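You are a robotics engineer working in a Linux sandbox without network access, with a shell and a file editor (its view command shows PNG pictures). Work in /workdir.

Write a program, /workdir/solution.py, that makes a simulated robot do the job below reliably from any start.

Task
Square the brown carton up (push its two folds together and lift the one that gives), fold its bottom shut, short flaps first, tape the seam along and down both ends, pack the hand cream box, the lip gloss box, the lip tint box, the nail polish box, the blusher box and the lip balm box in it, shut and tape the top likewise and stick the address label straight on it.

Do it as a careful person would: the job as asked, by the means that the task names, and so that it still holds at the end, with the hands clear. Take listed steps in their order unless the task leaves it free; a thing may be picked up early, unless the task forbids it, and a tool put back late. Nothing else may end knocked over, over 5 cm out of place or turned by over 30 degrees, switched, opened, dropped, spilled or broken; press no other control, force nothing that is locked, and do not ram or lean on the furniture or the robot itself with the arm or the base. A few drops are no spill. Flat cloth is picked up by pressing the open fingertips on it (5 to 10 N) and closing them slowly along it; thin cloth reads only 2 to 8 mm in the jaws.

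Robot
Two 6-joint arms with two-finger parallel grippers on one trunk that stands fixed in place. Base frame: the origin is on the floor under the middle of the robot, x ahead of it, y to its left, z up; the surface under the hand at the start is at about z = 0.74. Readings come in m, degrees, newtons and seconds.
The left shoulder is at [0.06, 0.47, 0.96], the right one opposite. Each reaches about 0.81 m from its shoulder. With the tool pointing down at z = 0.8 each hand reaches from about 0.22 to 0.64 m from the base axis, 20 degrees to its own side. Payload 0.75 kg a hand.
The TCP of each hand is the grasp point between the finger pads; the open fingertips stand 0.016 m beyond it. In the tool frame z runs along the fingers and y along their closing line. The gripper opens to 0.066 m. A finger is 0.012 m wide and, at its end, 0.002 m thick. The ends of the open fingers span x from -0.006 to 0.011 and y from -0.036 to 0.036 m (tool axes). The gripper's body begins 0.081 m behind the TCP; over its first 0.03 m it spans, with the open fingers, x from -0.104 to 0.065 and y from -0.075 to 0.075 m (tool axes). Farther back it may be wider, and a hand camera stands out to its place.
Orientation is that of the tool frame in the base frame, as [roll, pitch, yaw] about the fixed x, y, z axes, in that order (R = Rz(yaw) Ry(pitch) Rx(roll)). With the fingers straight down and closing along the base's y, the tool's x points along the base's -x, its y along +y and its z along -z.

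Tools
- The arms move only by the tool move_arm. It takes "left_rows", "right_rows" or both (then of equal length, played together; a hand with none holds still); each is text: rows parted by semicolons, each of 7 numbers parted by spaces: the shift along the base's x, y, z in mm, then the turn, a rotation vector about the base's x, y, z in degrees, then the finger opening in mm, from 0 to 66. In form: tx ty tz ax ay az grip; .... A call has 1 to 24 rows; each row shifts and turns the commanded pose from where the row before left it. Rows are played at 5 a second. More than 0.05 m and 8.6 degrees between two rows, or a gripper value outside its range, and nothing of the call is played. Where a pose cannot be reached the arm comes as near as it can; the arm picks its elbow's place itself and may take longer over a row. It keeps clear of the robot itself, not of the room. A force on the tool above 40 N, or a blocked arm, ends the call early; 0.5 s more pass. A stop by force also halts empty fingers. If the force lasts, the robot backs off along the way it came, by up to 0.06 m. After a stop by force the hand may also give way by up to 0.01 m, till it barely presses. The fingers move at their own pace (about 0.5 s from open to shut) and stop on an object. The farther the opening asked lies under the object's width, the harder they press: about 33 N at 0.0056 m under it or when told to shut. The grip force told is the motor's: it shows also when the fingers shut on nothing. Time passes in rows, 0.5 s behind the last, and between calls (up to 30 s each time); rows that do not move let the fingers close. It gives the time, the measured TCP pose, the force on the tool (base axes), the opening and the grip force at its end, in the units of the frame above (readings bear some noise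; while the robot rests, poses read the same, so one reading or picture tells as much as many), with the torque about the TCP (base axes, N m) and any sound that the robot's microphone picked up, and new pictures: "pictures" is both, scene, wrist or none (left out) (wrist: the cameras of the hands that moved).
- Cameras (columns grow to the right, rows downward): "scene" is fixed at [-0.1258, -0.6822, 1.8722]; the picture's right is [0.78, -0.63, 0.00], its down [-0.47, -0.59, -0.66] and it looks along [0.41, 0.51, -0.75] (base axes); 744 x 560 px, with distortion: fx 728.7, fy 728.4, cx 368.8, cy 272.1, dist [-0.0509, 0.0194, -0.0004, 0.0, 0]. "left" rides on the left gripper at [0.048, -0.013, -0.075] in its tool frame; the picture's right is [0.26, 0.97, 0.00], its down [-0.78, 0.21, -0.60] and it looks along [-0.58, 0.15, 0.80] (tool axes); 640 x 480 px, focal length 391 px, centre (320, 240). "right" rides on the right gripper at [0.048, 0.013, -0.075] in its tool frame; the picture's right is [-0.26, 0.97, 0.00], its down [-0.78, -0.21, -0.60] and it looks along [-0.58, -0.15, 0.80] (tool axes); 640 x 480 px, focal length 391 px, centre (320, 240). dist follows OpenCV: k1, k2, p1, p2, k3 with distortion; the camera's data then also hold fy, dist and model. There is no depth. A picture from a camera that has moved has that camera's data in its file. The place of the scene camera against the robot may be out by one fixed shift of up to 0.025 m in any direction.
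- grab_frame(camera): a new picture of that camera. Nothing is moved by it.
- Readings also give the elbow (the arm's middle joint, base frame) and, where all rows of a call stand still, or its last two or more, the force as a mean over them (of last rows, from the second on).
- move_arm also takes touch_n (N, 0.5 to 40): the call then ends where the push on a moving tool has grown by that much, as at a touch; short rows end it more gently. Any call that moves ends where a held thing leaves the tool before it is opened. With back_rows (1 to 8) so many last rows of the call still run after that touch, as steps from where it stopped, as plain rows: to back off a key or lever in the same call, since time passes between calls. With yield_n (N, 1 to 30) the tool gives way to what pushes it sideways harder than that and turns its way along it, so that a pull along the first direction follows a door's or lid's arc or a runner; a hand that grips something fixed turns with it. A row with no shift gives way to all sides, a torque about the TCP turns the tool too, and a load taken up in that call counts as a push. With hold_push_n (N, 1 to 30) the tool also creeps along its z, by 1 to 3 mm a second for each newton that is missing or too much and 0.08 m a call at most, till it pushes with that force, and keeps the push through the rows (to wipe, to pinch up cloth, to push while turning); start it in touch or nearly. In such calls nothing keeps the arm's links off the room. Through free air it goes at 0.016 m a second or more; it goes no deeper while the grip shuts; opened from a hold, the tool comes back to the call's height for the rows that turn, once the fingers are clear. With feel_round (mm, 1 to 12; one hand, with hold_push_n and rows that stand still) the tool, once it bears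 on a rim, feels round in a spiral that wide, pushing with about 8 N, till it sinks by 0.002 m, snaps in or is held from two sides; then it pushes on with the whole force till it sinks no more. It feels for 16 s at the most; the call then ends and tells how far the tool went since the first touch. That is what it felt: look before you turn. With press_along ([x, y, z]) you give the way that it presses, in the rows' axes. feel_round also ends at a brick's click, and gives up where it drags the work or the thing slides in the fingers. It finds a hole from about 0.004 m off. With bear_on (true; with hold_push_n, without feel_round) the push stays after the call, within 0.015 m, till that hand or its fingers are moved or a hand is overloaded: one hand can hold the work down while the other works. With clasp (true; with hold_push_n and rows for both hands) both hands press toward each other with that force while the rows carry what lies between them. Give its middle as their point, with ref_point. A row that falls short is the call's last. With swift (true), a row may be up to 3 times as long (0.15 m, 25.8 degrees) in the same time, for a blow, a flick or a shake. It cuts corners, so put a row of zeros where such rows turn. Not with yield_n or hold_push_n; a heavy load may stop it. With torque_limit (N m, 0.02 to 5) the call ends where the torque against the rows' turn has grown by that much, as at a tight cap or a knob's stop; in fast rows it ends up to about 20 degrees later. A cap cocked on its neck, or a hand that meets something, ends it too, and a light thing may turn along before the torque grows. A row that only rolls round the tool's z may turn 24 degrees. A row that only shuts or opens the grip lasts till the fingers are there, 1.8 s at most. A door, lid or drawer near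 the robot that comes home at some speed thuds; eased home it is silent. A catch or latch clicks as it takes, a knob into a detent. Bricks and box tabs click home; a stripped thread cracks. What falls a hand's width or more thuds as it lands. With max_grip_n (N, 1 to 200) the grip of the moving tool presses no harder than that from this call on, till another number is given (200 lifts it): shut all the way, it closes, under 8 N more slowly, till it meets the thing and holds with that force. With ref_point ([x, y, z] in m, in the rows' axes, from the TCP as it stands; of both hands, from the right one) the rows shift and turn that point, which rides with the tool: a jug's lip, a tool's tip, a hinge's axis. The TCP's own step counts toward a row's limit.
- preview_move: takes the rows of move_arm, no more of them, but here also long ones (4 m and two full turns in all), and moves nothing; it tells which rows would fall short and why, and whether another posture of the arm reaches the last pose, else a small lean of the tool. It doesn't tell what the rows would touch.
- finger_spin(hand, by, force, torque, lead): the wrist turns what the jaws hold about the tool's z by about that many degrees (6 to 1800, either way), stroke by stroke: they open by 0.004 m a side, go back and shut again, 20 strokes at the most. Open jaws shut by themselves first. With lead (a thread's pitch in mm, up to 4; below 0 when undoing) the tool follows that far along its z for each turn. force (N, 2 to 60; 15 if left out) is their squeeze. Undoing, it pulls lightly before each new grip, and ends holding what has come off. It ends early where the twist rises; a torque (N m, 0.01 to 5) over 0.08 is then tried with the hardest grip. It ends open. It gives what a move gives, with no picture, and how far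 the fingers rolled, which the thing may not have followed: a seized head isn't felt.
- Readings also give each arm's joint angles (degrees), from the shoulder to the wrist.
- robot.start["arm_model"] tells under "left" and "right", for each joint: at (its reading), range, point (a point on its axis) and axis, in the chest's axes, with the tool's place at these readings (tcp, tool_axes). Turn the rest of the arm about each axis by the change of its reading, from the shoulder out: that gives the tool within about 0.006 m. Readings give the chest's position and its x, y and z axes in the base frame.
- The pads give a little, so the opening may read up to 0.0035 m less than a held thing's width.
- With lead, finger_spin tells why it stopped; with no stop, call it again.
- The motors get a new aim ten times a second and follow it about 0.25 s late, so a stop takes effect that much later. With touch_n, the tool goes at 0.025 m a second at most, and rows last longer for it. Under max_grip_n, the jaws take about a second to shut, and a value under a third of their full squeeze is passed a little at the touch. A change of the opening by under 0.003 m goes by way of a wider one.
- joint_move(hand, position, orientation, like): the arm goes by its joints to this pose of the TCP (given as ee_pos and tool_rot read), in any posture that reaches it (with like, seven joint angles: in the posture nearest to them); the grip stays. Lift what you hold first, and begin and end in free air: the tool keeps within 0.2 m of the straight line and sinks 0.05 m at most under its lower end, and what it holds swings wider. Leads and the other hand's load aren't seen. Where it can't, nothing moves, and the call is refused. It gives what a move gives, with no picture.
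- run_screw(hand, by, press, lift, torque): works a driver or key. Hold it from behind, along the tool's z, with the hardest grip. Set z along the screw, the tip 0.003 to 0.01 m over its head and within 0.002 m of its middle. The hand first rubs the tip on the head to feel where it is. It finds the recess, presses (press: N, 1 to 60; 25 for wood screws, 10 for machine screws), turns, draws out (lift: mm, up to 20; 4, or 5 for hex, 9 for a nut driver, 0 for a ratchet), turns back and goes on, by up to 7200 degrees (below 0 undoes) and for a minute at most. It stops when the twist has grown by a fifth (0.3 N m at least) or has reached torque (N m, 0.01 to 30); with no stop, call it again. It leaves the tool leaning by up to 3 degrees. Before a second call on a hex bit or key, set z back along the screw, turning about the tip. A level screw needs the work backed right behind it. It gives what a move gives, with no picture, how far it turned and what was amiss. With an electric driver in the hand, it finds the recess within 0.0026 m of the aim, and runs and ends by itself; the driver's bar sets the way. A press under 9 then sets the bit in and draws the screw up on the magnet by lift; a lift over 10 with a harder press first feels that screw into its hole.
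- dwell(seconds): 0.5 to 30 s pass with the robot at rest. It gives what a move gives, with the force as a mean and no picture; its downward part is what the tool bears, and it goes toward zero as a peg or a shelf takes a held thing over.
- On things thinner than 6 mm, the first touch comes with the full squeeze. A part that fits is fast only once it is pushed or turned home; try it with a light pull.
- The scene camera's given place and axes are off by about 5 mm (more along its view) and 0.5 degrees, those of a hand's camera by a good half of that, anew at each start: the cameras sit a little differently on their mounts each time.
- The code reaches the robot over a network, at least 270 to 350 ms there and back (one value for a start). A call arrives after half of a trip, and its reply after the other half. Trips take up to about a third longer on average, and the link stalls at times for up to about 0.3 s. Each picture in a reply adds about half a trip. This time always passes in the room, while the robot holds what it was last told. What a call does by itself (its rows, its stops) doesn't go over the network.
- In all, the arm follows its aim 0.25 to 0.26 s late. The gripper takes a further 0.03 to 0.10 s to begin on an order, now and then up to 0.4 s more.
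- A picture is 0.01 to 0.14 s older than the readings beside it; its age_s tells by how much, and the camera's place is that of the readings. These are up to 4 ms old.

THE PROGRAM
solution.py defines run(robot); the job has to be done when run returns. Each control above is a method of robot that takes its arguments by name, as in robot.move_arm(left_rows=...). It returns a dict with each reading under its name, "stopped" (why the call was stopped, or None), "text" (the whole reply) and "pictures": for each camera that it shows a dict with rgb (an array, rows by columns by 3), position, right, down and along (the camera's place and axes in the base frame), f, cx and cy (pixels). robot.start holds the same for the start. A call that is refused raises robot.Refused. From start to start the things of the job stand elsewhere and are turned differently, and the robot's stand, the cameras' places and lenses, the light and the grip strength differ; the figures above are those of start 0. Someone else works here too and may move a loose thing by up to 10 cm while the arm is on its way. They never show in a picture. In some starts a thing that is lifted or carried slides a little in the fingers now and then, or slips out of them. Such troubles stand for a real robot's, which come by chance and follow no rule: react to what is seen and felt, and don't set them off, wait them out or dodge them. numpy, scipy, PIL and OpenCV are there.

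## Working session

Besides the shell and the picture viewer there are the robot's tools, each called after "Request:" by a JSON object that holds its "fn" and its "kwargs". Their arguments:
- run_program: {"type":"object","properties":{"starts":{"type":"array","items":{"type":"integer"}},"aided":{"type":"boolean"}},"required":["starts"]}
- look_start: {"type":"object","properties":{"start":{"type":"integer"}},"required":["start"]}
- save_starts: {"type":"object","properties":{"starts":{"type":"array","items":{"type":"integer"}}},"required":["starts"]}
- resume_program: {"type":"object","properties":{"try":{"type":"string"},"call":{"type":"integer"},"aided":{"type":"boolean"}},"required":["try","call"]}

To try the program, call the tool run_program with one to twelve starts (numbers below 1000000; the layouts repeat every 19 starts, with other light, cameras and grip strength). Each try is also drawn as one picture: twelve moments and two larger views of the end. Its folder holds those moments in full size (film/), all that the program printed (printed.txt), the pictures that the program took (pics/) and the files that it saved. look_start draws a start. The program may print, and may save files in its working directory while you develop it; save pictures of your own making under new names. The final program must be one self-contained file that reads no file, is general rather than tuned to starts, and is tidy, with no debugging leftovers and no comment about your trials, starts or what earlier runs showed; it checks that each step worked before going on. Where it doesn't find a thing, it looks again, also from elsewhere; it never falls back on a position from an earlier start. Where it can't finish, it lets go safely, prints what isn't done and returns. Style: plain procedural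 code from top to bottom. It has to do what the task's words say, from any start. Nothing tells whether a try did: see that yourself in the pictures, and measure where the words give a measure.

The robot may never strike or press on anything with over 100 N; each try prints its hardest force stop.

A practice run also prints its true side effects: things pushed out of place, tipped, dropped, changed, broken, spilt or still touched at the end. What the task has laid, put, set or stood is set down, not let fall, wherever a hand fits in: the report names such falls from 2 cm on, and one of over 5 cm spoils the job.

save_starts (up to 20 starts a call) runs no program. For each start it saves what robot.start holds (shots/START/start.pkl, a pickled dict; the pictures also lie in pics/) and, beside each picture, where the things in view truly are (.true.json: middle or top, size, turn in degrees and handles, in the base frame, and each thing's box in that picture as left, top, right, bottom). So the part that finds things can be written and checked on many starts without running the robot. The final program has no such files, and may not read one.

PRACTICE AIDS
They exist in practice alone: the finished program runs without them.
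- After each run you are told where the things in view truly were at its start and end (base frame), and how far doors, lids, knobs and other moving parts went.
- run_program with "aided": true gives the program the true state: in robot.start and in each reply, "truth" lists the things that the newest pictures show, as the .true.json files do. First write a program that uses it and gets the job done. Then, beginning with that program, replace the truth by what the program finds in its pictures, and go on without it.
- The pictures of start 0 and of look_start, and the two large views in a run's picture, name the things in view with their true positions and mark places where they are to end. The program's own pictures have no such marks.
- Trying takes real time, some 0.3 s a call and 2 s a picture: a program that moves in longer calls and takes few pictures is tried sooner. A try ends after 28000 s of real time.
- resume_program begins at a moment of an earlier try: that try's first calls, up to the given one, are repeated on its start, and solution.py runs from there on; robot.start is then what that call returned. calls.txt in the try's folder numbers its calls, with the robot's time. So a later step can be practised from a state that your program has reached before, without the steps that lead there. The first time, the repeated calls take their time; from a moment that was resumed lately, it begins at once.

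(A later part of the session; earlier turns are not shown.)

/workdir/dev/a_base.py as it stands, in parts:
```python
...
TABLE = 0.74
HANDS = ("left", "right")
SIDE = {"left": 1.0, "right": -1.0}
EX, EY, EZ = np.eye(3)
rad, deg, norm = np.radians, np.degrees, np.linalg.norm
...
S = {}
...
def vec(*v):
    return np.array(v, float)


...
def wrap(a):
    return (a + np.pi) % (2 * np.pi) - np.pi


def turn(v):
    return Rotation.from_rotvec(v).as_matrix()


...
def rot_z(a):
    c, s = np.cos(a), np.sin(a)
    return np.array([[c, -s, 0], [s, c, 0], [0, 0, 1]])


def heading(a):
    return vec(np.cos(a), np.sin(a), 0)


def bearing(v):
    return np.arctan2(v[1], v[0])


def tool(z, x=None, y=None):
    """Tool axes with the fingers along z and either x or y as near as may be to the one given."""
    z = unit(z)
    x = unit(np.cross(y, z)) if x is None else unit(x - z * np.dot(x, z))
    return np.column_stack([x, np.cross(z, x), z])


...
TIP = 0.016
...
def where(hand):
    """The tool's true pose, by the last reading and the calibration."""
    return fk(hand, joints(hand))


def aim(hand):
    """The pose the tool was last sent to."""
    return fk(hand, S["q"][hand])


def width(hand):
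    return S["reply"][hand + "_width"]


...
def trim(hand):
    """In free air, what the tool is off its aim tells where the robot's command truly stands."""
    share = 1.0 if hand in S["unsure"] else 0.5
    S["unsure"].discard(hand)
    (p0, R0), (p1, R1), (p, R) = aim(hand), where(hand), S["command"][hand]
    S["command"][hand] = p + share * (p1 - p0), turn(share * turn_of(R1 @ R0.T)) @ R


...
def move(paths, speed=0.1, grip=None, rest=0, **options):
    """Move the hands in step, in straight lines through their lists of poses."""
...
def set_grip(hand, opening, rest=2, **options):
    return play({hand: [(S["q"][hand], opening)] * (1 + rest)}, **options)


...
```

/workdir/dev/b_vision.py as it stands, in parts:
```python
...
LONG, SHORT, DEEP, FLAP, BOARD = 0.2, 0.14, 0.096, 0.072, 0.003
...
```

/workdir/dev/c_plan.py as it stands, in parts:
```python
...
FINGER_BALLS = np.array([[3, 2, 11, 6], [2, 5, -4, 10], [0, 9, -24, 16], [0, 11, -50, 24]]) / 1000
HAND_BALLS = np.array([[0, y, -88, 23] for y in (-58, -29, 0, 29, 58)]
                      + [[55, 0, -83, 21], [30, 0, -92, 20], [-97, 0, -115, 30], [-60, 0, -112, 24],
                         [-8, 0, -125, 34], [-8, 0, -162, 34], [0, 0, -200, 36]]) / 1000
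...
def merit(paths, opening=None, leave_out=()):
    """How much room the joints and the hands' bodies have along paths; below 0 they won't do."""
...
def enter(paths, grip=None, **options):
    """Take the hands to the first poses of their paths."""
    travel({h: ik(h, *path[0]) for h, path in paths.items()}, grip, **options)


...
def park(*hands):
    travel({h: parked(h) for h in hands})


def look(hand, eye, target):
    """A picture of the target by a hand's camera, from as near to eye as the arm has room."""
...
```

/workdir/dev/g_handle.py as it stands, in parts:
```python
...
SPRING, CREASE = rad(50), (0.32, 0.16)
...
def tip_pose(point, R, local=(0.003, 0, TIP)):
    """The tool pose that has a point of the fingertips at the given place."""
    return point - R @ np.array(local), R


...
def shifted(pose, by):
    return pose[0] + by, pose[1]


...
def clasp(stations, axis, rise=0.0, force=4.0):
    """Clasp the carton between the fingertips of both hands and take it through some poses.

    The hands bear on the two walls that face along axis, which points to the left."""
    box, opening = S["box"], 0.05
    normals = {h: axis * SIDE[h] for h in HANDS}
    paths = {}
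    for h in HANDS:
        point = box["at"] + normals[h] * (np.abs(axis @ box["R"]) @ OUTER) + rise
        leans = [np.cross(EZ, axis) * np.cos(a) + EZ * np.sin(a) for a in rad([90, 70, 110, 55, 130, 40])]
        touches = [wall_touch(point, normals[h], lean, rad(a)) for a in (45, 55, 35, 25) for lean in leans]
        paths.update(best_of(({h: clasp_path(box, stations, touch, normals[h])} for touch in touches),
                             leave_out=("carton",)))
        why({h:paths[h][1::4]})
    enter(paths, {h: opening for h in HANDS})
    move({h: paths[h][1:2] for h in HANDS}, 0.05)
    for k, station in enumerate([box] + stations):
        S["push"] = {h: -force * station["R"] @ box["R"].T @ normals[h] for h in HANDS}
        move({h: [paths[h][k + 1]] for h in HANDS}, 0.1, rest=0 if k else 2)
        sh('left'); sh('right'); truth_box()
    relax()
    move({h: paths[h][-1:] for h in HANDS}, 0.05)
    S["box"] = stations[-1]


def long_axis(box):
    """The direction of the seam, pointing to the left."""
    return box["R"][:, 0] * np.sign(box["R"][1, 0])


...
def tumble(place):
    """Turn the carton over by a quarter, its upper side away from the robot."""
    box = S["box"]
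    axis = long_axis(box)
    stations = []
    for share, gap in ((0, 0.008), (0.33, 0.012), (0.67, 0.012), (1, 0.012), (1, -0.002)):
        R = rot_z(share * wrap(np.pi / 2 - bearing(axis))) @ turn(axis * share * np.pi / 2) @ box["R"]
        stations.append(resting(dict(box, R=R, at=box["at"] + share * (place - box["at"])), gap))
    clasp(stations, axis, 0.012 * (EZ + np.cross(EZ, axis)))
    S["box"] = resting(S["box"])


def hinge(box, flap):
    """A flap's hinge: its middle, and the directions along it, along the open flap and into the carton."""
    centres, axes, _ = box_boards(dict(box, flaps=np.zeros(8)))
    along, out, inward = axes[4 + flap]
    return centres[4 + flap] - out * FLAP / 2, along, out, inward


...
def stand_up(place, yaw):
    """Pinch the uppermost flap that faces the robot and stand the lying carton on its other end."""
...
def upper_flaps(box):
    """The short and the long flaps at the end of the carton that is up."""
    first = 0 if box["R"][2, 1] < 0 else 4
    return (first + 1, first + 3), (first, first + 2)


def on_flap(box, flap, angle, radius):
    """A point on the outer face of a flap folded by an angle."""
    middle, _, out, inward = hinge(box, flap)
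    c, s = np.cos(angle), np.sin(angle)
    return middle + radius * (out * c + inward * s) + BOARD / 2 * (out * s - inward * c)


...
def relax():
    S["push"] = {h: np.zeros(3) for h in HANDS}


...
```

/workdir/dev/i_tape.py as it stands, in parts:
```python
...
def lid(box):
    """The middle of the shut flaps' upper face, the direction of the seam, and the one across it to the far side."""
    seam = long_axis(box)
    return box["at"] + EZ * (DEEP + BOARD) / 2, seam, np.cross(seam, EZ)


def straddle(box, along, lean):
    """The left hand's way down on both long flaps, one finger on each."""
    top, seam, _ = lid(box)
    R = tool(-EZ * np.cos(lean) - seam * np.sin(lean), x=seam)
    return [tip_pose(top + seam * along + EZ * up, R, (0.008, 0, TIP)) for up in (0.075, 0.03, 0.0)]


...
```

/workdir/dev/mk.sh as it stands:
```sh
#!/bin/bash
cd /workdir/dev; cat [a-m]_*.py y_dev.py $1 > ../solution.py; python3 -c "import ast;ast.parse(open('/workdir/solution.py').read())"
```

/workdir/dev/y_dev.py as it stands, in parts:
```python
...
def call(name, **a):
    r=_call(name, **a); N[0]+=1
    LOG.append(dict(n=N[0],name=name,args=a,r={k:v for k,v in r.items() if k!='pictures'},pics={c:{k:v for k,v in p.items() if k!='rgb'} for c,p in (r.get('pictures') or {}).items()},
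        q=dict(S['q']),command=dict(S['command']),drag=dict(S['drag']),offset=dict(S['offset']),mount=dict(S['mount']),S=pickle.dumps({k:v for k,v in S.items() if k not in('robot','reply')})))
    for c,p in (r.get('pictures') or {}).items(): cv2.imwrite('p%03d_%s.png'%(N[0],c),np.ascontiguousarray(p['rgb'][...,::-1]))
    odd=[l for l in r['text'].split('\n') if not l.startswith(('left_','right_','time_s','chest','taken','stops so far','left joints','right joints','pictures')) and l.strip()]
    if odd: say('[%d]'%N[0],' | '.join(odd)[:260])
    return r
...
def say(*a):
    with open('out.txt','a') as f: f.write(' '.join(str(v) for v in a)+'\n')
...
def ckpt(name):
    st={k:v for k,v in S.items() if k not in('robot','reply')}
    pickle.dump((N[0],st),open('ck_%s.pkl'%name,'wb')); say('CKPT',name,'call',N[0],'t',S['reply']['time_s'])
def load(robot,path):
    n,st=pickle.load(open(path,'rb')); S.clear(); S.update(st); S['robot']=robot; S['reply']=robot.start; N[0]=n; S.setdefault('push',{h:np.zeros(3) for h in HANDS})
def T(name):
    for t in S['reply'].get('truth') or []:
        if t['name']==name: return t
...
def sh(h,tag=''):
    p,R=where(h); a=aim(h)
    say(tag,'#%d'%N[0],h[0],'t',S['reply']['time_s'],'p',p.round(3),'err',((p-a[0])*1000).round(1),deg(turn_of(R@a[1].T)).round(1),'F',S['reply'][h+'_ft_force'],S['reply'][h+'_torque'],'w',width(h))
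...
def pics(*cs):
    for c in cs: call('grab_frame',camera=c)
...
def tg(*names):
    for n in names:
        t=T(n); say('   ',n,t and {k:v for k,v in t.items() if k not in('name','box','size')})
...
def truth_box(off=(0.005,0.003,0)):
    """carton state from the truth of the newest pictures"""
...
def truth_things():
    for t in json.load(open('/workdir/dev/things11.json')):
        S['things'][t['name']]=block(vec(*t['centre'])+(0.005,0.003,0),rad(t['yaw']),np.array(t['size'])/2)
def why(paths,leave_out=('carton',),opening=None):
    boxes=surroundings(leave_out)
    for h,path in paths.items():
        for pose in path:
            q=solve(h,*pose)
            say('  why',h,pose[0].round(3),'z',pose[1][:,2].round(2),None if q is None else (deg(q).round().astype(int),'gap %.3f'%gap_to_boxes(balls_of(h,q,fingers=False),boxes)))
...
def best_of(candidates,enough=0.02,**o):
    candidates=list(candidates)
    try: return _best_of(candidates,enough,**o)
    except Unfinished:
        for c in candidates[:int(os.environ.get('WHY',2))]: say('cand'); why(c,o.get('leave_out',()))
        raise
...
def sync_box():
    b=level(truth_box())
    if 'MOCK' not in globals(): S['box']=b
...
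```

```bash
cd /workdir/dev; cat last.sh mont.py; ./last.sh 4 0.6 | grep -v "why"
```

```text
#!/bin/bash
# print out.txt of the newest run and make a montage of its pictures: last.sh cols scale [glob]
d=$(ls -d /workdir/runs/* | tail -1); echo $d; cat $d/out.txt; python3 /workdir/dev/mont.py ${1:-3} ${2:-0.7} $(ls $d/${3:-p[0-9]*}.png)
import sys,cv2,numpy as np,os
def mont(files,out,cols,scale):
    ims=[]
    for f in files:
        im=cv2.imread(f); im=cv2.resize(im,(int(640*scale),int(480*scale)),interpolation=cv2.INTER_AREA)
        if ('left' in f or 'right' in f) and not os.environ.get('RAW'):
            try:
                import pickle
                global LG
                if 'LG' not in globals(): LG={e['n']:e for e in pickle.load(open(os.path.dirname(f)+'/log.pkl','rb'))}
                b=os.path.basename(f)
                if LG[int(b[1:4])]['pics'][b[5:-4]]['down'][2]>0.2: im=im[::-1,::-1].copy()
            except Exception as e: pass
        cv2.putText(im,os.path.basename(f)[1:-4],(2,12),0,0.4,(0,255,255)); ims.append(im)
    while len(ims)%cols: ims.append(ims[0]*0)
    cv2.imwrite(out,np.vstack([np.hstack(ims[k:k+cols]) for k in range(0,len(ims),cols)]))
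if os.path.exists('/tmp/m.png'): os.remove('/tmp/m.png')
mont(sys.argv[3:],'/tmp/m.png',int(sys.argv[1]),float(sys.argv[2]))
/workdir/runs/040_start11
 #209 r t 515.9 p [ 0.402 -0.411  0.827] err [-0.1  0.9  0.1] [ 0.3  0.1 -0.3] F [-5.7, 1.0, 6.1] [0.23, -0.14, 0.18] w 0.0299
   label #209 {'centre': [0.441, -0.398, 0.82], 'size': [0.076, 0.114, 0.0], 'yaw': -84.0, 'tilt': 0, 'foot_top_z': [0.819, 0.821]} w 0.0299
   label #210 {'centre': [0.444, -0.398, 0.83], 'size': [0.076, 0.114, 0.0], 'yaw': -84.0, 'tilt': 0, 'foot_top_z': [0.82, 0.84]} w 0.0011
 #211 r t 520.9 p [ 0.383 -0.414  0.847] err [0.8 0.3 0.4] [-0.2 -0.1 -0.2] F [5.7, -2.3, -8.6] [0.12, -0.08, -0.05] w 0.0
   label #211 {'centre': [0.421, -0.401, 0.835], 'size': [0.076, 0.114, 0.0], 'yaw': -84.0, 'tilt': 7, 'foot_top_z': [0.82, 0.849]} w 0.0
 #212 r t 524.9 p [ 0.353 -0.418  0.907] err [ 0.6 -0.2  0.3] [-0.2 -0.3  0.1] F [6.6, -1.8, -5.7] [-0.19, -0.02, -0.21] w 0.0
   label #212 {'centre': [0.377, -0.406, 0.867], 'size': [0.076, 0.114, 0.0], 'yaw': -84.0, 'tilt': 51, 'foot_top_z': [0.824, 0.909]} w 0.0
CKPT end call 212 t 524.9
```

View /tmp/m.png

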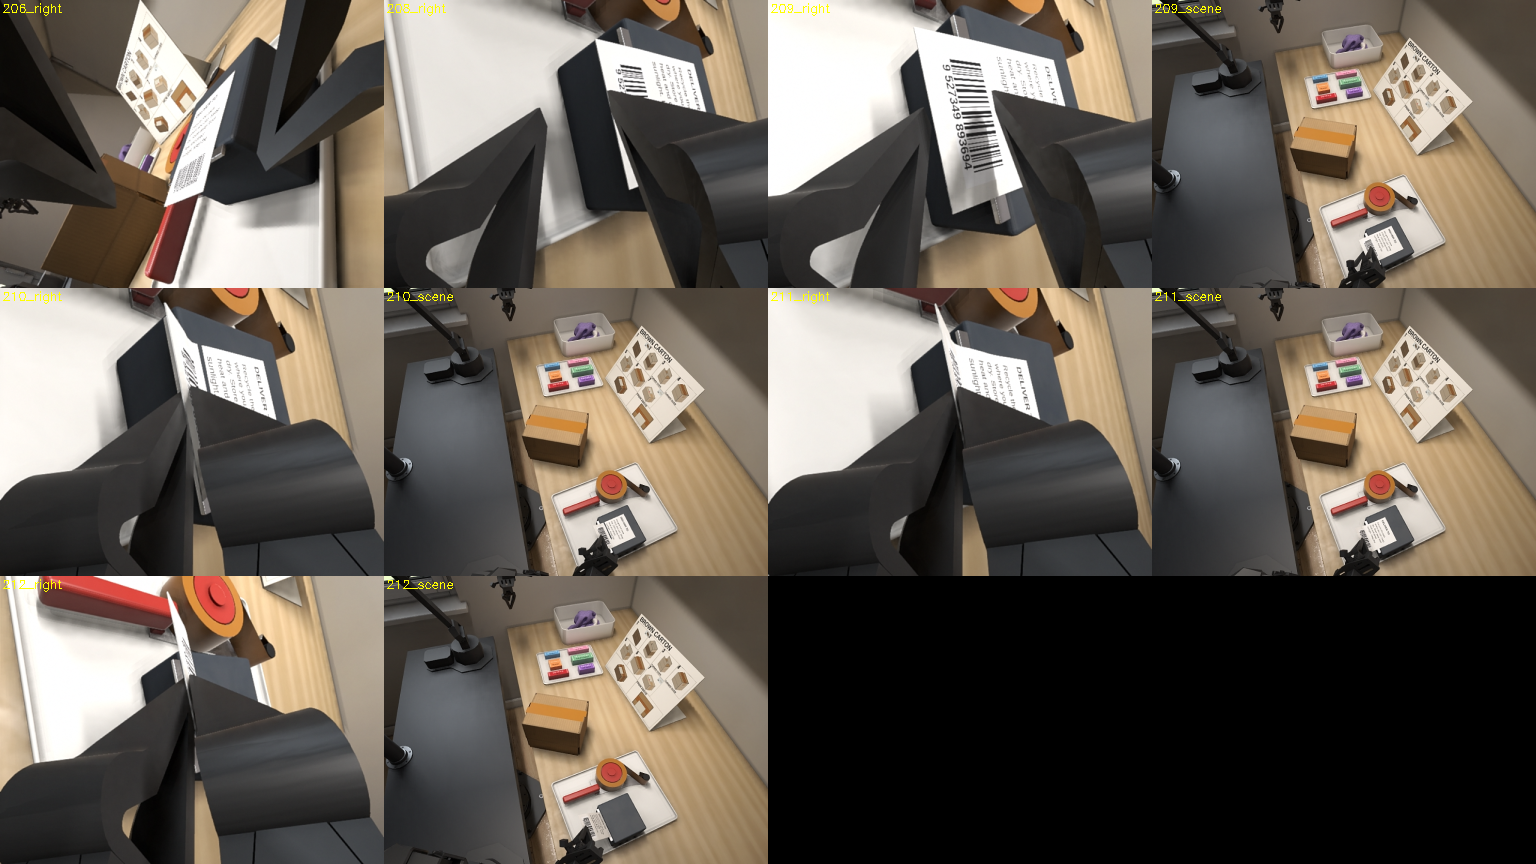

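```bash
cd /workdir/dev; cat > x26.py <<'E'
RESUME=('038_start11',204)
def lt():
    t=T('address label'); top,seam,far=lid(S['box'])
    if t: d=vec(*t['centre'])+(0.005,0.003,0)-top; say('   label #%d'%N[0],'s/f/h',np.round([d@seam,d@far,d[2]],3),t['yaw'],t['tilt'],t['foot_top_z'],'w',width('right'))
def main():
    truth_things(); park('left'); box=S['box']; top,seam,far=lid(box)
    c=vec(0.441+0.005,-0.398+0.003,0.82); h=heading(rad(6))
    def pinch(point,h,beta,psi=rad(-40)):
        t=np.cos(beta)*h-np.sin(beta)*EZ; y=np.sin(beta)*h+np.cos(beta)*EZ
        return tip_pose(point,tool(t*np.cos(psi)+np.cross(EZ,h)*np.sin(psi),y=f*y))
    cands=[]; mid=top-0.015*far
    for f in (1,-1):
        g=pinch(c-h*0.038,h,rad(40))
        cands.append({'right':[shifted(g,-0.04*h+0.03*EZ),shifted(g,-0.035*h),g,shifted(g,-0.02*h+0.02*EZ),shifted(g,-0.04*h+0.10*EZ),
          pinch(vec(0.40,-0.2,1.03),heading(rad(80)),rad(35)),pinch(mid-0.019*seam+0.1*EZ,seam,rad(25)),pinch(mid-0.019*seam+0.06*EZ,seam,rad(25)),pinch(mid-0.029*seam+0.035*EZ,seam,rad(25)),pinch(mid-0.036*seam+0.012*EZ,seam,rad(25))]})
    P=best_of(cands,opening=0.03,enough=0.005)['right']; why({'right':P})
    enter({'right':P},{'right':0.03})
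    move({'right':P[1:2]},0.05,rest=1); trim('right')
    move({'right':P[2:3]},0.04,rest=1)
    set_grip('right',0)
    move({'right':P[3:5]},0.04)
    move({'right':P[5:7]},0.1,rest=2); trim('right')
    way=[shifted(p,-0.015*far) for p in straddle(box,0.04,rad(35))]
    enter({'left':[shifted(way[0],0.05*seam)]},{'left':0.05},pictures='both'); lt()
    for p in P[7:]: move({'right':[p]},0.03,rest=1); pics('left'); lt()
    move({'left':way[:2]},0.06); S['push']['left']=-8*EZ
    move({'left':way[2:]},0.04,rest=2,pictures='both'); lt()
    set_grip('right',0.012); lt()
    move({'right':[shifted(P[-1],-0.04*seam+0.008*EZ),shifted(P[-1],-0.09*seam+0.04*EZ)]},0.03,rest=1); pics('left','scene'); lt()
    for s in (0.012,-0.016,-0.045):
        relax(); move({'left':[shifted(way[2],0.015*EZ+(s-0.03)*seam)]},0.06); S['push']['left']=-8*EZ
        move({'left':[shifted(way[2],(s-0.04)*seam)]},0.04,rest=2); lt()
    relax(); move({'left':way[:1]},0.06,pictures='both'); lt()
E
./mk.sh x26.py; WHY=2 timeout 100 python3 mock.py | grep -v "label #" | tail -32
```

```text
  why right [ 0.39  -0.21   1.038] z [ 0.74  0.51 -0.44] (array([  41,  -16,  133, -103,    6,  171]), 'gap 0.186')
  why right [ 0.385 -0.044  1.014] z [-0.32  0.89 -0.32] (array([ 33,  27,  88,  77,  71, -37]), 'gap 0.049')
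  why right [ 0.385 -0.044  0.974] z [-0.32  0.89 -0.32] (array([ 33,  30,  90,  79,  70, -43]), 'gap 0.021')
  why right [ 0.394 -0.049  0.949] z [-0.32  0.89 -0.32] (array([ 31,  33,  90,  80,  70, -46]), 'gap 0.012')
  why right [ 0.401 -0.052  0.926] z [-0.32  0.89 -0.32] (array([ 31,  36,  89,  80,  70, -49]), 'gap 0.010')
cand
  why right [ 0.359 -0.391  0.857] z [ 0.65 -0.58 -0.49] (array([ 49,  16, 141, -77,  63,  36]), 'gap 0.040')
  why right [ 0.364 -0.391  0.827] z [ 0.65 -0.58 -0.49] (array([ 48,  23, 140, -81,  62,  42]), 'gap 0.010')
  why right [ 0.399 -0.387  0.827] z [ 0.65 -0.58 -0.49] (array([ 43,  25, 134, -83,  61,  38]), 'gap 0.007')
  why right [ 0.379 -0.389  0.847] z [ 0.65 -0.58 -0.49] (array([ 46,  20, 138, -80,  62,  36]), 'gap 0.030')
  why right [ 0.359 -0.391  0.927] z [ 0.65 -0.58 -0.49] (array([ 49,   2, 139, -70,  68,  19]), 'gap 0.092')
  why right [ 0.386 -0.206  1.036] z [ 0.74  0.51 -0.44] (array([  42,  -16,  134, -104,    8,   -7]), 'gap 0.183')
  why right [ 0.38  -0.047  1.013] z [-0.32  0.89 -0.32] (array([ 33,  26,  89,  78,  71, 143]), 'gap 0.049')
  why right [ 0.38  -0.047  0.973] z [-0.32  0.89 -0.32] (array([ 33,  29,  92,  80,  70, 136]), 'gap 0.021')
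  why right [ 0.389 -0.051  0.948] z [-0.32  0.89 -0.32] (array([ 32,  33,  91,  80,  70, 133]), 'gap 0.010')
  why right [ 0.395 -0.055  0.925] z [-0.32  0.89 -0.32] (array([ 31,  36,  91,  81,  70, 130]), 'gap 0.008')
Traceback (most recent call last):
  File "/workdir/solution.py", line 1279, in run
    main()
    ~~~~^^
  File "/workdir/solution.py", line 1372, in main
    P=best_of(cands,opening=0.03,enough=0.005)['right']; why({'right':P})
      ~~~~~~~^^^^^^^^^^^^^^^^^^^^^^^^^^^^^^^^^
  File "/workdir/solution.py", line 1331, in best_of
    try: return _best_of(candidates,enough,**o)
                ~~~~~~~~^^^^^^^^^^^^^^^^^^^^^^^
  File "/workdir/solution.py", line 734, in best_of
    raise Unfinished("the hands have no room for their next move")
Unfinished: the hands have no room for their next move

CKPT end call 205 t 4.9
```

```bash
cd /workdir/dev; python3 - <<'E'
s=open('x26.py').read()
a=s.index("    cands=[]"); b=s.index("    enter({'right':P}")
s=s[:a]+'''    mid=top-0.015*far; f=1
    g=pinch(c-h*0.038,h,rad(40))
    P=[shifted(g,-0.04*h+0.03*EZ),shifted(g,-0.035*h),g,shifted(g,-0.02*h+0.02*EZ),shifted(g,-0.04*h+0.12*EZ),
          pinch(mid-0.019*seam+0.13*EZ,seam,rad(25)),pinch(mid-0.019*seam+0.1*EZ,seam,rad(25)),pinch(mid-0.019*seam+0.06*EZ,seam,rad(25)),pinch(mid-0.029*seam+0.035*EZ,seam,rad(25)),pinch(mid-0.036*seam+0.012*EZ,seam,rad(25))]
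    why({'right':P})
'''+s[b:]
s=s.replace("    move({'right':P[5:7]},0.1,rest=2); trim('right')","""    t=np.cos(0.9)*h-np.sin(0.9)*EZ; S['held']['right']=np.array([[*((t*d+np.cross(EZ,h)*w)@g[1]+(0,0,TIP)),0.022] for d in (0.02,0.075) for w in (-0.02,0.02)])
    enter({'right':P[5:]}); move({'right':P[6:7]},0.1,rest=2)""")
open('x26.py','w').write(s)
E
./mk.sh x26.py; WHY=2 timeout 100 python3 mock.py | grep -v "label #" | tail -32
```

```text
  why right [ 0.357 -0.396  0.859] z [ 0.65 -0.58 -0.49] (array([  49,   15,  142,  -77,   63, -144]), 'gap 0.045')
  why right [ 0.362 -0.396  0.829] z [ 0.65 -0.58 -0.49] (array([  48,   22,  141,  -81,   62, -137]), 'gap 0.023')
  why right [ 0.397 -0.392  0.829] z [ 0.65 -0.58 -0.49] (array([  43,   24,  135,  -84,   61, -142]), 'gap 0.012')
  why right [ 0.377 -0.394  0.849] z [ 0.65 -0.58 -0.49] (array([  46,   19,  139,  -80,   62, -144]), 'gap 0.039')
  why right [ 0.357 -0.396  0.949] z [ 0.65 -0.58 -0.49] (array([  49,   -3,  139,  -68,   69, -166]), 'gap 0.111')
  why right [ 0.385 -0.044  1.044] z [-0.32  0.89 -0.32] (array([ 33,  24,  85,  76,  72, -32]), 'gap 0.202')
  why right [ 0.385 -0.044  1.014] z [-0.32  0.89 -0.32] (array([ 33,  27,  88,  77,  71, -37]), 'gap 0.173')
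  why right [ 0.385 -0.044  0.974] z [-0.32  0.89 -0.32] (array([ 33,  30,  90,  79,  70, -43]), 'gap 0.135')
  why right [ 0.394 -0.049  0.949] z [-0.32  0.89 -0.32] (array([ 31,  33,  90,  80,  70, -46]), 'gap 0.110')
  why right [ 0.401 -0.052  0.926] z [-0.32  0.89 -0.32] (array([ 31,  36,  89,  80,  70, -49]), 'gap 0.088')
CKPT end call 234 t 72.1
```

Request:
{"fn": "resume_program", "kwargs": {"try": "038_start11", "call": 204, "aided": true}}

```text
start 11: the program ran to its end; ended at 575 s after 30 calls; force stops 0; side effects: none; picture: runs/041_start11/film.png
truly, at the start (base frame, m): brown carton middle [0.466, 0.104, 0.742], turned -91.0 degrees; hand cream box middle [0.587, 0.385, 0.762], turned -92.0 degrees; brown carton inside top [0.424, 0.105, 0.813], turned -91.0 degrees; lip gloss box middle [0.589, 0.46, 0.758], turned -92.0 degrees; lip tint box middle [0.445, 0.313, 0.759], turned -92.0 degrees; nail polish box middle [0.585, 0.31, 0.762], turned -92.0 degrees; blusher box middle [0.447, 0.388, 0.757], turned -92.0 degrees; lip balm box middle [0.449, 0.463, 0.758], turned -92.0 degrees; address label middle [0.441, -0.398, 0.82], turned -84.0 degrees; brown carton back bottom flap middle [0.379, -0.034, 0.751], turned to 0.0 degrees (shut 90.0, open 0.0); brown carton front bottom flap middle [0.382, 0.106, 0.742], turned to 0.0 degrees (shut 90.0, open 0.0); brown carton right bottom flap middle [0.382, -0.064, 0.744], turned to -0.0 degrees (shut 90.0, open 0.0); brown carton left bottom flap middle [0.387, 0.136, 0.748], turned to 0.0 degrees (shut 90.0, open 0.0); brown carton back wall middle [0.463, -0.036, 0.751], turned to 178.0 degrees (shut 90.0, open 0.0); brown carton right wall middle [0.462, -0.067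, 0.744], turned to 2.0 degrees (shut 90.0, open 0.0); brown carton left wall middle [0.467, 0.134, 0.748], turned to 2.0 degrees (shut 90.0, open 0.0)
truly, at the end (base frame, m): brown carton middle [0.343, -0.091, 0.859], turned -28.0 degrees; hand cream box middle [0.587, 0.385, 0.762], turned -92.0 degrees; brown carton inside top [0.377, -0.027, 0.901], turned -28.0 degrees; lip gloss box middle [0.589, 0.46, 0.758], turned -92.0 degrees; lip tint box middle [0.445, 0.313, 0.759], turned -92.0 degrees; nail polish box middle [0.585, 0.31, 0.762], turned -92.0 degrees; blusher box middle [0.447, 0.388, 0.757], turned -92.0 degrees; lip balm box middle [0.449, 0.463, 0.758], turned -92.0 degrees; address label middle [0.365, -0.038, 0.909], turned 63.0 degrees; brown carton right bottom flap middle [0.439, -0.058, 0.903], turned to 90.9 degrees (shut 90.0, open 0.0); brown carton left bottom flap middle [0.32, 0.001, 0.903], turned to 90.0 degrees (shut 90.0, open 0.0); brown carton right wall middle [0.47, -0.076, 0.859], turned to 87.3 degrees (shut 90.0, open 0.0); brown carton front bottom flap middle [0.36, -0.059, 0.907], turned to 90.1 degrees (shut 90.0, open 0.0); brown carton back bottom flap middle [0.399, 0.002, 0.907], turned to 90.2 degrees (shut 90.0, open 0.0); brown carton left wall middle [0.289, 0.019, 0.859], turned to 87.3 degrees (shut 90.0, open 0.0); brown carton back wall middle [0.416, 0.033, 0.859], turned to 92.7 degrees (shut 90.0, open 0.0)
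truly, parts that move: brown carton back bottom flap turns from 90 (shut) to 0 (open) degrees: 0 at the start, 0 to 90.3 on the way, 90.2 at the end; brown carton front bottom flap turns from 90 (shut) to 0 (open) degrees: 0 at the start, 0 to 90.1 on the way, 90.1 at the end; brown carton right bottom flap turns from 90 (shut) to 0 (open) degrees: -0 at the start, -0 to 91.1 on the way, 90.9 at the end; brown carton left bottom flap turns from 90 (shut) to 0 (open) degrees: 0 at the start, 0 to 90.2 on the way, 90 at the end; brown carton back wall turns from 90 (shut) to 0 (open) degrees: 178 at the start, 92.7 to 178 on the way, 92.7 at the end; brown carton right wall turns from 90 (shut) to 0 (open) degrees: 2 at the start, 2 to 87.3 on the way, 87.3 at the end; brown carton left wall turns from 90 (shut) to 0 (open) degrees: 2 at the start, 2 to 87.3 on the way, 87.3 at the end; brown carton left top flap turns from 90 (shut) to 0 (open) degrees: -0 at the start, -0 to -0 on the way, -0 at the end
```

```bash
cd /workdir/dev; ./last.sh 4 0.6 | grep -v "why"
```

```text
/workdir/runs/041_start11
   label #215 s/f/h [ 0.018 -0.015  0.073] 63.0 38 [0.948, 1.014] w 0.0
   label #217 s/f/h [ 0.018 -0.015  0.034] 63.0 39 [0.909, 0.975] w 0.0
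   label #219 s/f/h [ 0.013 -0.016  0.021] 63.0 22 [0.909, 0.95] w 0.0
   label #221 s/f/h [ 0.01  -0.014  0.01 ] 63.0 1 [0.909, 0.927] w 0.0
   label #223 s/f/h [ 0.007 -0.015  0.01 ] 63.0 1 [0.909, 0.927] w 0.0
   label #224 s/f/h [ 0.006 -0.013  0.009] 63.0 0 [0.909, 0.925] w 0.0115
   label #227 s/f/h [ 0.005 -0.014  0.002] 63.0 0 [0.909, 0.911] w 0.0121
   label #229 s/f/h [-0.    -0.018  0.002] 63.0 0 [0.909, 0.911] w 0.0121
   label #231 s/f/h [-0.009 -0.021  0.002] 63.0 0 [0.909, 0.911] w 0.0121
   label #233 s/f/h [-0.016 -0.024  0.002] 63.0 0 [0.909, 0.911] w 0.0121
   label #234 s/f/h [-0.014 -0.022  0.001] 63.0 0 [0.909, 0.91] w 0.0121
CKPT end call 234 t 574.0
```

View /tmp/m.png

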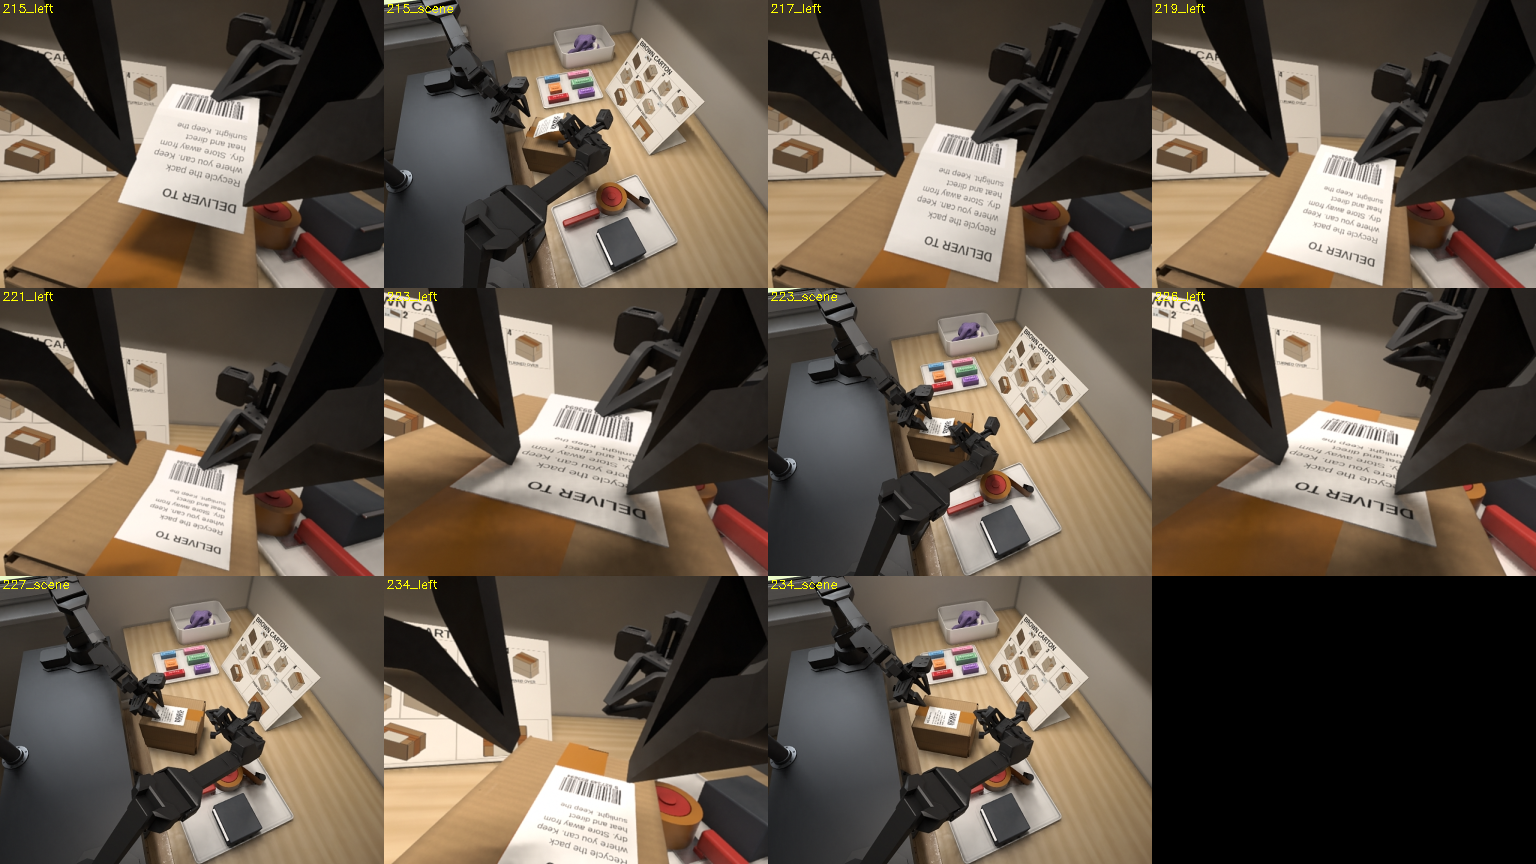

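```bash
cd /workdir/dev
python3 - <<'E'
s=open('g_handle.py').read()
s=s[:s.index('def on_flap')]+'''def on_flap(box, flap, angle, radius, face=1):
    """A point on the outer (1) or inner (-1) face of a flap that is folded in by an angle."""
    middle, _, out, inward = hinge(box, flap)
    c, s = np.cos(angle), np.sin(angle)
    return middle + radius * (out * c + inward * s) + face * BOARD / 2 * (out * s - inward * c)


def flap_push(box, flap, angle, radius, face):
    """The force that it takes to hold a flap at an angle."""
    _, _, out, inward = hinge(box, flap)
    moment = CREASE[flap % 2] * face * np.clip(2 * face * (angle - box["flaps"][flap]) / SPRING, 0, 1)
    return (inward * np.cos(angle) - out * np.sin(angle)) * moment / radius


def relax():
    S["push"] = {h: np.zeros(3) for h in HANDS}


def flap_path(box, flap, hand, steps, face, slant):
    """The closed fingers' way to a flap, along with it through steps of (angle, radius, lean), and off it."""
    _, along, _, inward = hinge(box, flap)
    sideways = along * np.sign(along[1]) * SIDE[hand] * np.tan(slant)
    way = []
    for angle, radius, lean in steps:
        point = on_flap(box, flap, rad(angle), radius, face)
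        if face > 0 > angle:
            point = on_flap(box, flap, rad(angle), FLAP) - (FLAP - radius) * EZ
        R = tool(inward * np.tan(rad(lean)) - EZ - sideways, x=-inward if flap % 2 else inward)
        toward = face * (inward * np.cos(rad(angle)) - EZ * np.sin(rad(angle)))
        way.append(tip_pose(point, R, (0.003 + 0.005 * np.clip(4 * toward @ R[:, 0], -1, 1), 0, TIP)))
    back = [shifted(pose, 0.004 * EZ) for pose in way[-2:-4:-1]]
    return [shifted(way[0], 0.06 * EZ)] + way + back + [shifted(back[-1], 0.07 * EZ - 0.02 * R[:, 2])]


def bend_pair(pair, steps, face, slants, seconds):
    """Bend two facing flaps at once, one with each hand, so that the light carton stays put."""
    box = S["box"]
    options = [dict(zip(HANDS, order)) for order in (pair, pair[::-1])]
    options = [flaps for flaps in options if hinge(box, flaps["left"])[0][1] > hinge(box, flaps["right"])[0][1] - 0.1]
    paths = best_of(({h: flap_path(box, flaps[h], h, steps, face, rad(slant)) for h in HANDS}
                     for slant in slants for flaps in options), 0.01, opening=0.0, leave_out=("carton",))
    flaps = {h: min(pair, key=lambda k: norm(hinge(box, k)[0] - paths[h][1][0])) for h in HANDS}
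    enter(paths, {h: 0.0 for h in HANDS})
    for k, (angle, radius, _) in enumerate(steps):
        S["push"] = {h: flap_push(box, flaps[h], rad(angle), radius, face) for h in HANDS}
        move({h: [paths[h][k + 1]] for h in HANDS}, 0.06); sh('left'); sh('right'); truth_box()
        if max(norm(where(h)[0] - aim(h)[0]) for h in HANDS) > 0.025:
            break
    else:
        call("dwell", seconds=seconds); truth_box()
    pics('scene')
    relax()
    move({h: paths[h][len(steps) + 1:] for h in HANDS}, 0.08, pictures='scene'); truth_box()
    box["flaps"][list(pair)] = rad(steps[-1][0]) - face * SPRING


def lead_in(pair, lean):
    """Steps that gather two flaps from wherever they stand until they are upright."""
    first = deg(S["box"]["flaps"][list(pair)].min()) - 24
    return [(angle, 0.056, lean) for angle in np.linspace(min(first, -15), 0, 2 + int(abs(first) / 35))]


def fold_short_flaps():
    """Push both short flaps in, and on past their place, so that they stay shut."""
    pair = upper_flaps(S["box"])[0]
    steps = [(20, 0.055, 35), (45, 0.052, 35), (70, 0.047, 35), (95, 0.04, 35), (130, 0.025, 30), (151, 0.021, 24)]
    bend_pair(pair, lead_in(pair, 35) + steps, 1, (0,), 12)


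def fold_long_flaps():
    """Press both long flaps shut once; they spring half open again."""
    pair = upper_flaps(S["box"])[1]
    steps = [(20, 0.056, 10), (45, 0.052, 10), (70, 0.048, 10), (92, 0.045, 10)]
    bend_pair(pair, lead_in(pair, 10) + steps, 1, (40, 46, 34), 12)


def spread_flaps():
    """Bend all four upper flaps outward, to make room for the hand."""
    steps = [(angle, 0.054, 0) for angle in (25, 0, -30, -60, -85, -108)]
    for pair, slants in zip(upper_flaps(S["box"]), ((0,), (35, 42, 28))):
        bend_pair(pair, steps, -1, slants, 8)
'''
s=s.replace("clasp(stations, axis, 0.012 * (EZ + np.cross(EZ, axis)))","clasp(stations, axis, 0.035 * np.cross(EZ, axis))")
s=s.replace("        why({h:paths[h][1::4]})\n","")
open('g_handle.py','w').write(s)
s=open('c_plan.py').read()
s=s.replace("[[0, y, -88, 23] for y in (-58, -29, 0, 29, 58)]","[[0, y, -94, 22] for y in (-58, -29, 0, 29, 58)]").replace("[55, 0, -83, 21], [30, 0, -92, 20]","[50, 0, -90, 18], [28, 0, -95, 20]")
open('c_plan.py','w').write(s)
E
cat > j_pack.py <<'E'


# ---------------------------------------------------------------- packing

# Size (width, length, height), place along the carton, height of what it lies on, lean of the hand there.
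# The tall boxes lie near the middle, where the short flaps can be pushed down past them.
GOODS = {"hand cream box": (vec(0.038, 0.110, 0.034), 0.029, 0.0, 0),
         "lip gloss box": (vec(0.026, 0.110, 0.026), -0.081, 0.0, 22),
         "lip tint box": (vec(0.028, 0.100, 0.028), -0.048, 0.0, 8),
         "nail polish box": (vec(0.034, 0.078, 0.034), -0.012, 0.0, 0),
         "blusher box": (vec(0.054, 0.060, 0.024), 0.002, 0.033, 0),
         "lip balm box": (vec(0.026, 0.078, 0.026), 0.078, 0.0, 20)}
FLOOR = TABLE + 0.0065


def packing_path(name, at, yaw, tilt, flip):
    """The left hand's way down to a box on the tray, up again, and down to its place in the carton."""
    size, along, under, lean = GOODS[name]
    box, length = S["box"], flip * heading(yaw) * np.sign(np.cos(yaw) + 0.6 * np.sin(-yaw))
    seam = long_axis(box)
    across = flip * np.cross(seam, EZ)
    down = -EZ * np.cos(tilt) + flip * length * np.sin(tilt)
    grasp = tip_pose(at + EZ * (size[2] / 2 - 0.015), tool(down, x=-length))
    edge = box["at"] * (1, 1, 0) + seam * (along - np.sign(along) * size[0] / 2) + EZ * (FLOOR + under + 0.005)
    slant = turn(np.cross(EZ, -seam) * np.sign(along) * rad(lean))
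    middle = edge + slant @ (seam * np.sign(along) * size[0] / 2 + EZ * size[2] / 2)
    R = slant @ rot_z(wrap(bearing(across) - bearing(length)))
    put = middle + R @ (grasp[0] - at), R @ grasp[1]
    over = shifted(put, -0.06 * put[1][:, 2])
    return ([shifted(grasp, -0.07 * down), grasp, shifted(grasp, 0.07 * EZ)],
            [shifted(over, (0.95 - over[0][2]) * EZ), over, put])


def pack(name):
    size = GOODS[name][0]
    at, yaw = S["goods"][name]
    opening = min(0.066, size[0] + 0.022)
    options = [packing_path(name, at, yaw, rad(tilt), flip) for tilt in (0, 7, 14, 21) for flip in (1, -1)]
    merits = [min(merit({"left": path}) for path in pair) for pair in options]; say(name,np.round(merits,3))
    pick, put = next((pair for pair, m in zip(options, merits) if m > 0.006), options[int(np.argmax(merits))])
    enter({"left": pick}, {"left": opening})
    move({"left": pick[1:2]}, 0.06, rest=1)
    set_grip("left", 0); sh('left')
    del S["things"][name]
    move({"left": pick[2:]}, 0.08)
    S["held"]["left"] = np.array([[x, 0, 0.018, 0.024] for x in (-0.035, 0, 0.035)])
    enter({"left": put})
    move({"left": put[1:2]}, 0.08)
    move({"left": put[2:]}, 0.04, rest=1); sh('left'); tg(name)
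    set_grip("left", min(0.066, size[0] + 0.008))
    S["held"]["left"] = np.zeros((0, 4))
    move({"left": put[1::-1]}, 0.08); tg(name); truth_box()
E
cat > x27.py <<'E'
RESUME=('038_start11',213)
def main():
    truth_things(); S['things'].pop('white tool tray',0); sync_box()
    tumble(vec(0.39,0.04,0)); pics('scene'); sync_box()
    stand_up(vec(0.39,0.04,0),rad(90)); pics('scene'); sync_box(); ckpt('upright')
    spread_flaps(); park('left','right'); pics('scene'); sync_box(); ckpt('spread')
    S['goods']={t['name']:(vec(*t['centre'])+(0.005,0.003,0),rad(t['yaw']+90)) for t in json.load(open('/workdir/dev/things11.json')) if t['name'] in GOODS}
    for n in GOODS: pack(n)
    look('left',S['box']['at']+vec(-0.03,0.05,0.25),S['box']['at']); sync_box(); ckpt('packed')
    fold_short_flaps(); sync_box(); fold_long_flaps(); sync_box()
E
./mk.sh x27.py; WHY=2 timeout 100 python3 mock.py | grep -v "box \[\|centre" | tail -32
```

```text
  why right [ 0.352 -0.106  0.889] z [ 0.24  0.71 -0.66] (array([  43,   13,  124,   93,   21, -140]), 'gap 0.095')
  why right [ 0.352 -0.076  0.869] z [ 0.24  0.71 -0.66] (array([  46,   18,  120,  101,   19, -146]), 'gap 0.079')
  why right [ 0.352 -0.076  0.877] z [ 0.24  0.71 -0.66] (array([  46,   17,  120,   97,   19, -142]), 'gap 0.087')
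  why right [ 0.361 -0.076  0.919] z [-0.12  0.71 -0.7 ] (array([ 38,  20, 103,  58,  48, -85]), 'gap 0.128')
  why right [ 0.379 -0.076  0.912] z [-0.46  0.71 -0.54] (array([ 32,  35,  85,  61,  75, -66]), 'gap 0.109')
  why right [ 0.399 -0.076  0.863] z [-0.66  0.71 -0.24] (array([ 28,  57,  66,  70,  95, -50]), 'gap 0.031')
  why right [ 0.399 -0.076  0.849] z [-0.66  0.71 -0.24] (array([ 28,  59,  65,  70,  94, -51]), 'gap 0.025')
  why right [ 0.399 -0.106  0.849] z [-0.66  0.71 -0.24] (array([ 25,  56,  71,  68,  95, -55]), 'gap -0.001')
Traceback (most recent call last):
  File "/workdir/solution.py", line 1339, in run
    main()
    ~~~~^^
  File "/workdir/solution.py", line 1420, in main
    tumble(vec(0.39,0.04,0)); pics('scene'); sync_box()
    ~~~~~~^^^^^^^^^^^^^^^^^^
  File "/workdir/solution.py", line 992, in tumble
    clasp(stations, axis, 0.035 * np.cross(EZ, axis))
    ~~~~~^^^^^^^^^^^^^^^^^^^^^^^^^^^^^^^^^^^^^^^^^^^^
  File "/workdir/solution.py", line 956, in clasp
    paths.update(best_of(({h: clasp_path(box, stations, touch, normals[h])} for touch in touches),
                 ~~~~~~~^^^^^^^^^^^^^^^^^^^^^^^^^^^^^^^^^^^^^^^^^^^^^^^^^^^^^^^^^^^^^^^^^^^^^^^^^^
  File "/workdir/solution.py", line 1391, in best_of
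    try: return _best_of(candidates,enough,**o)
                ~~~~~~~~^^^^^^^^^^^^^^^^^^^^^^^
  File "/workdir/solution.py", line 734, in best_of
    raise Unfinished("the hands have no room for their next move")
Unfinished: the hands have no room for their next move

CKPT end call 213 t 1
```

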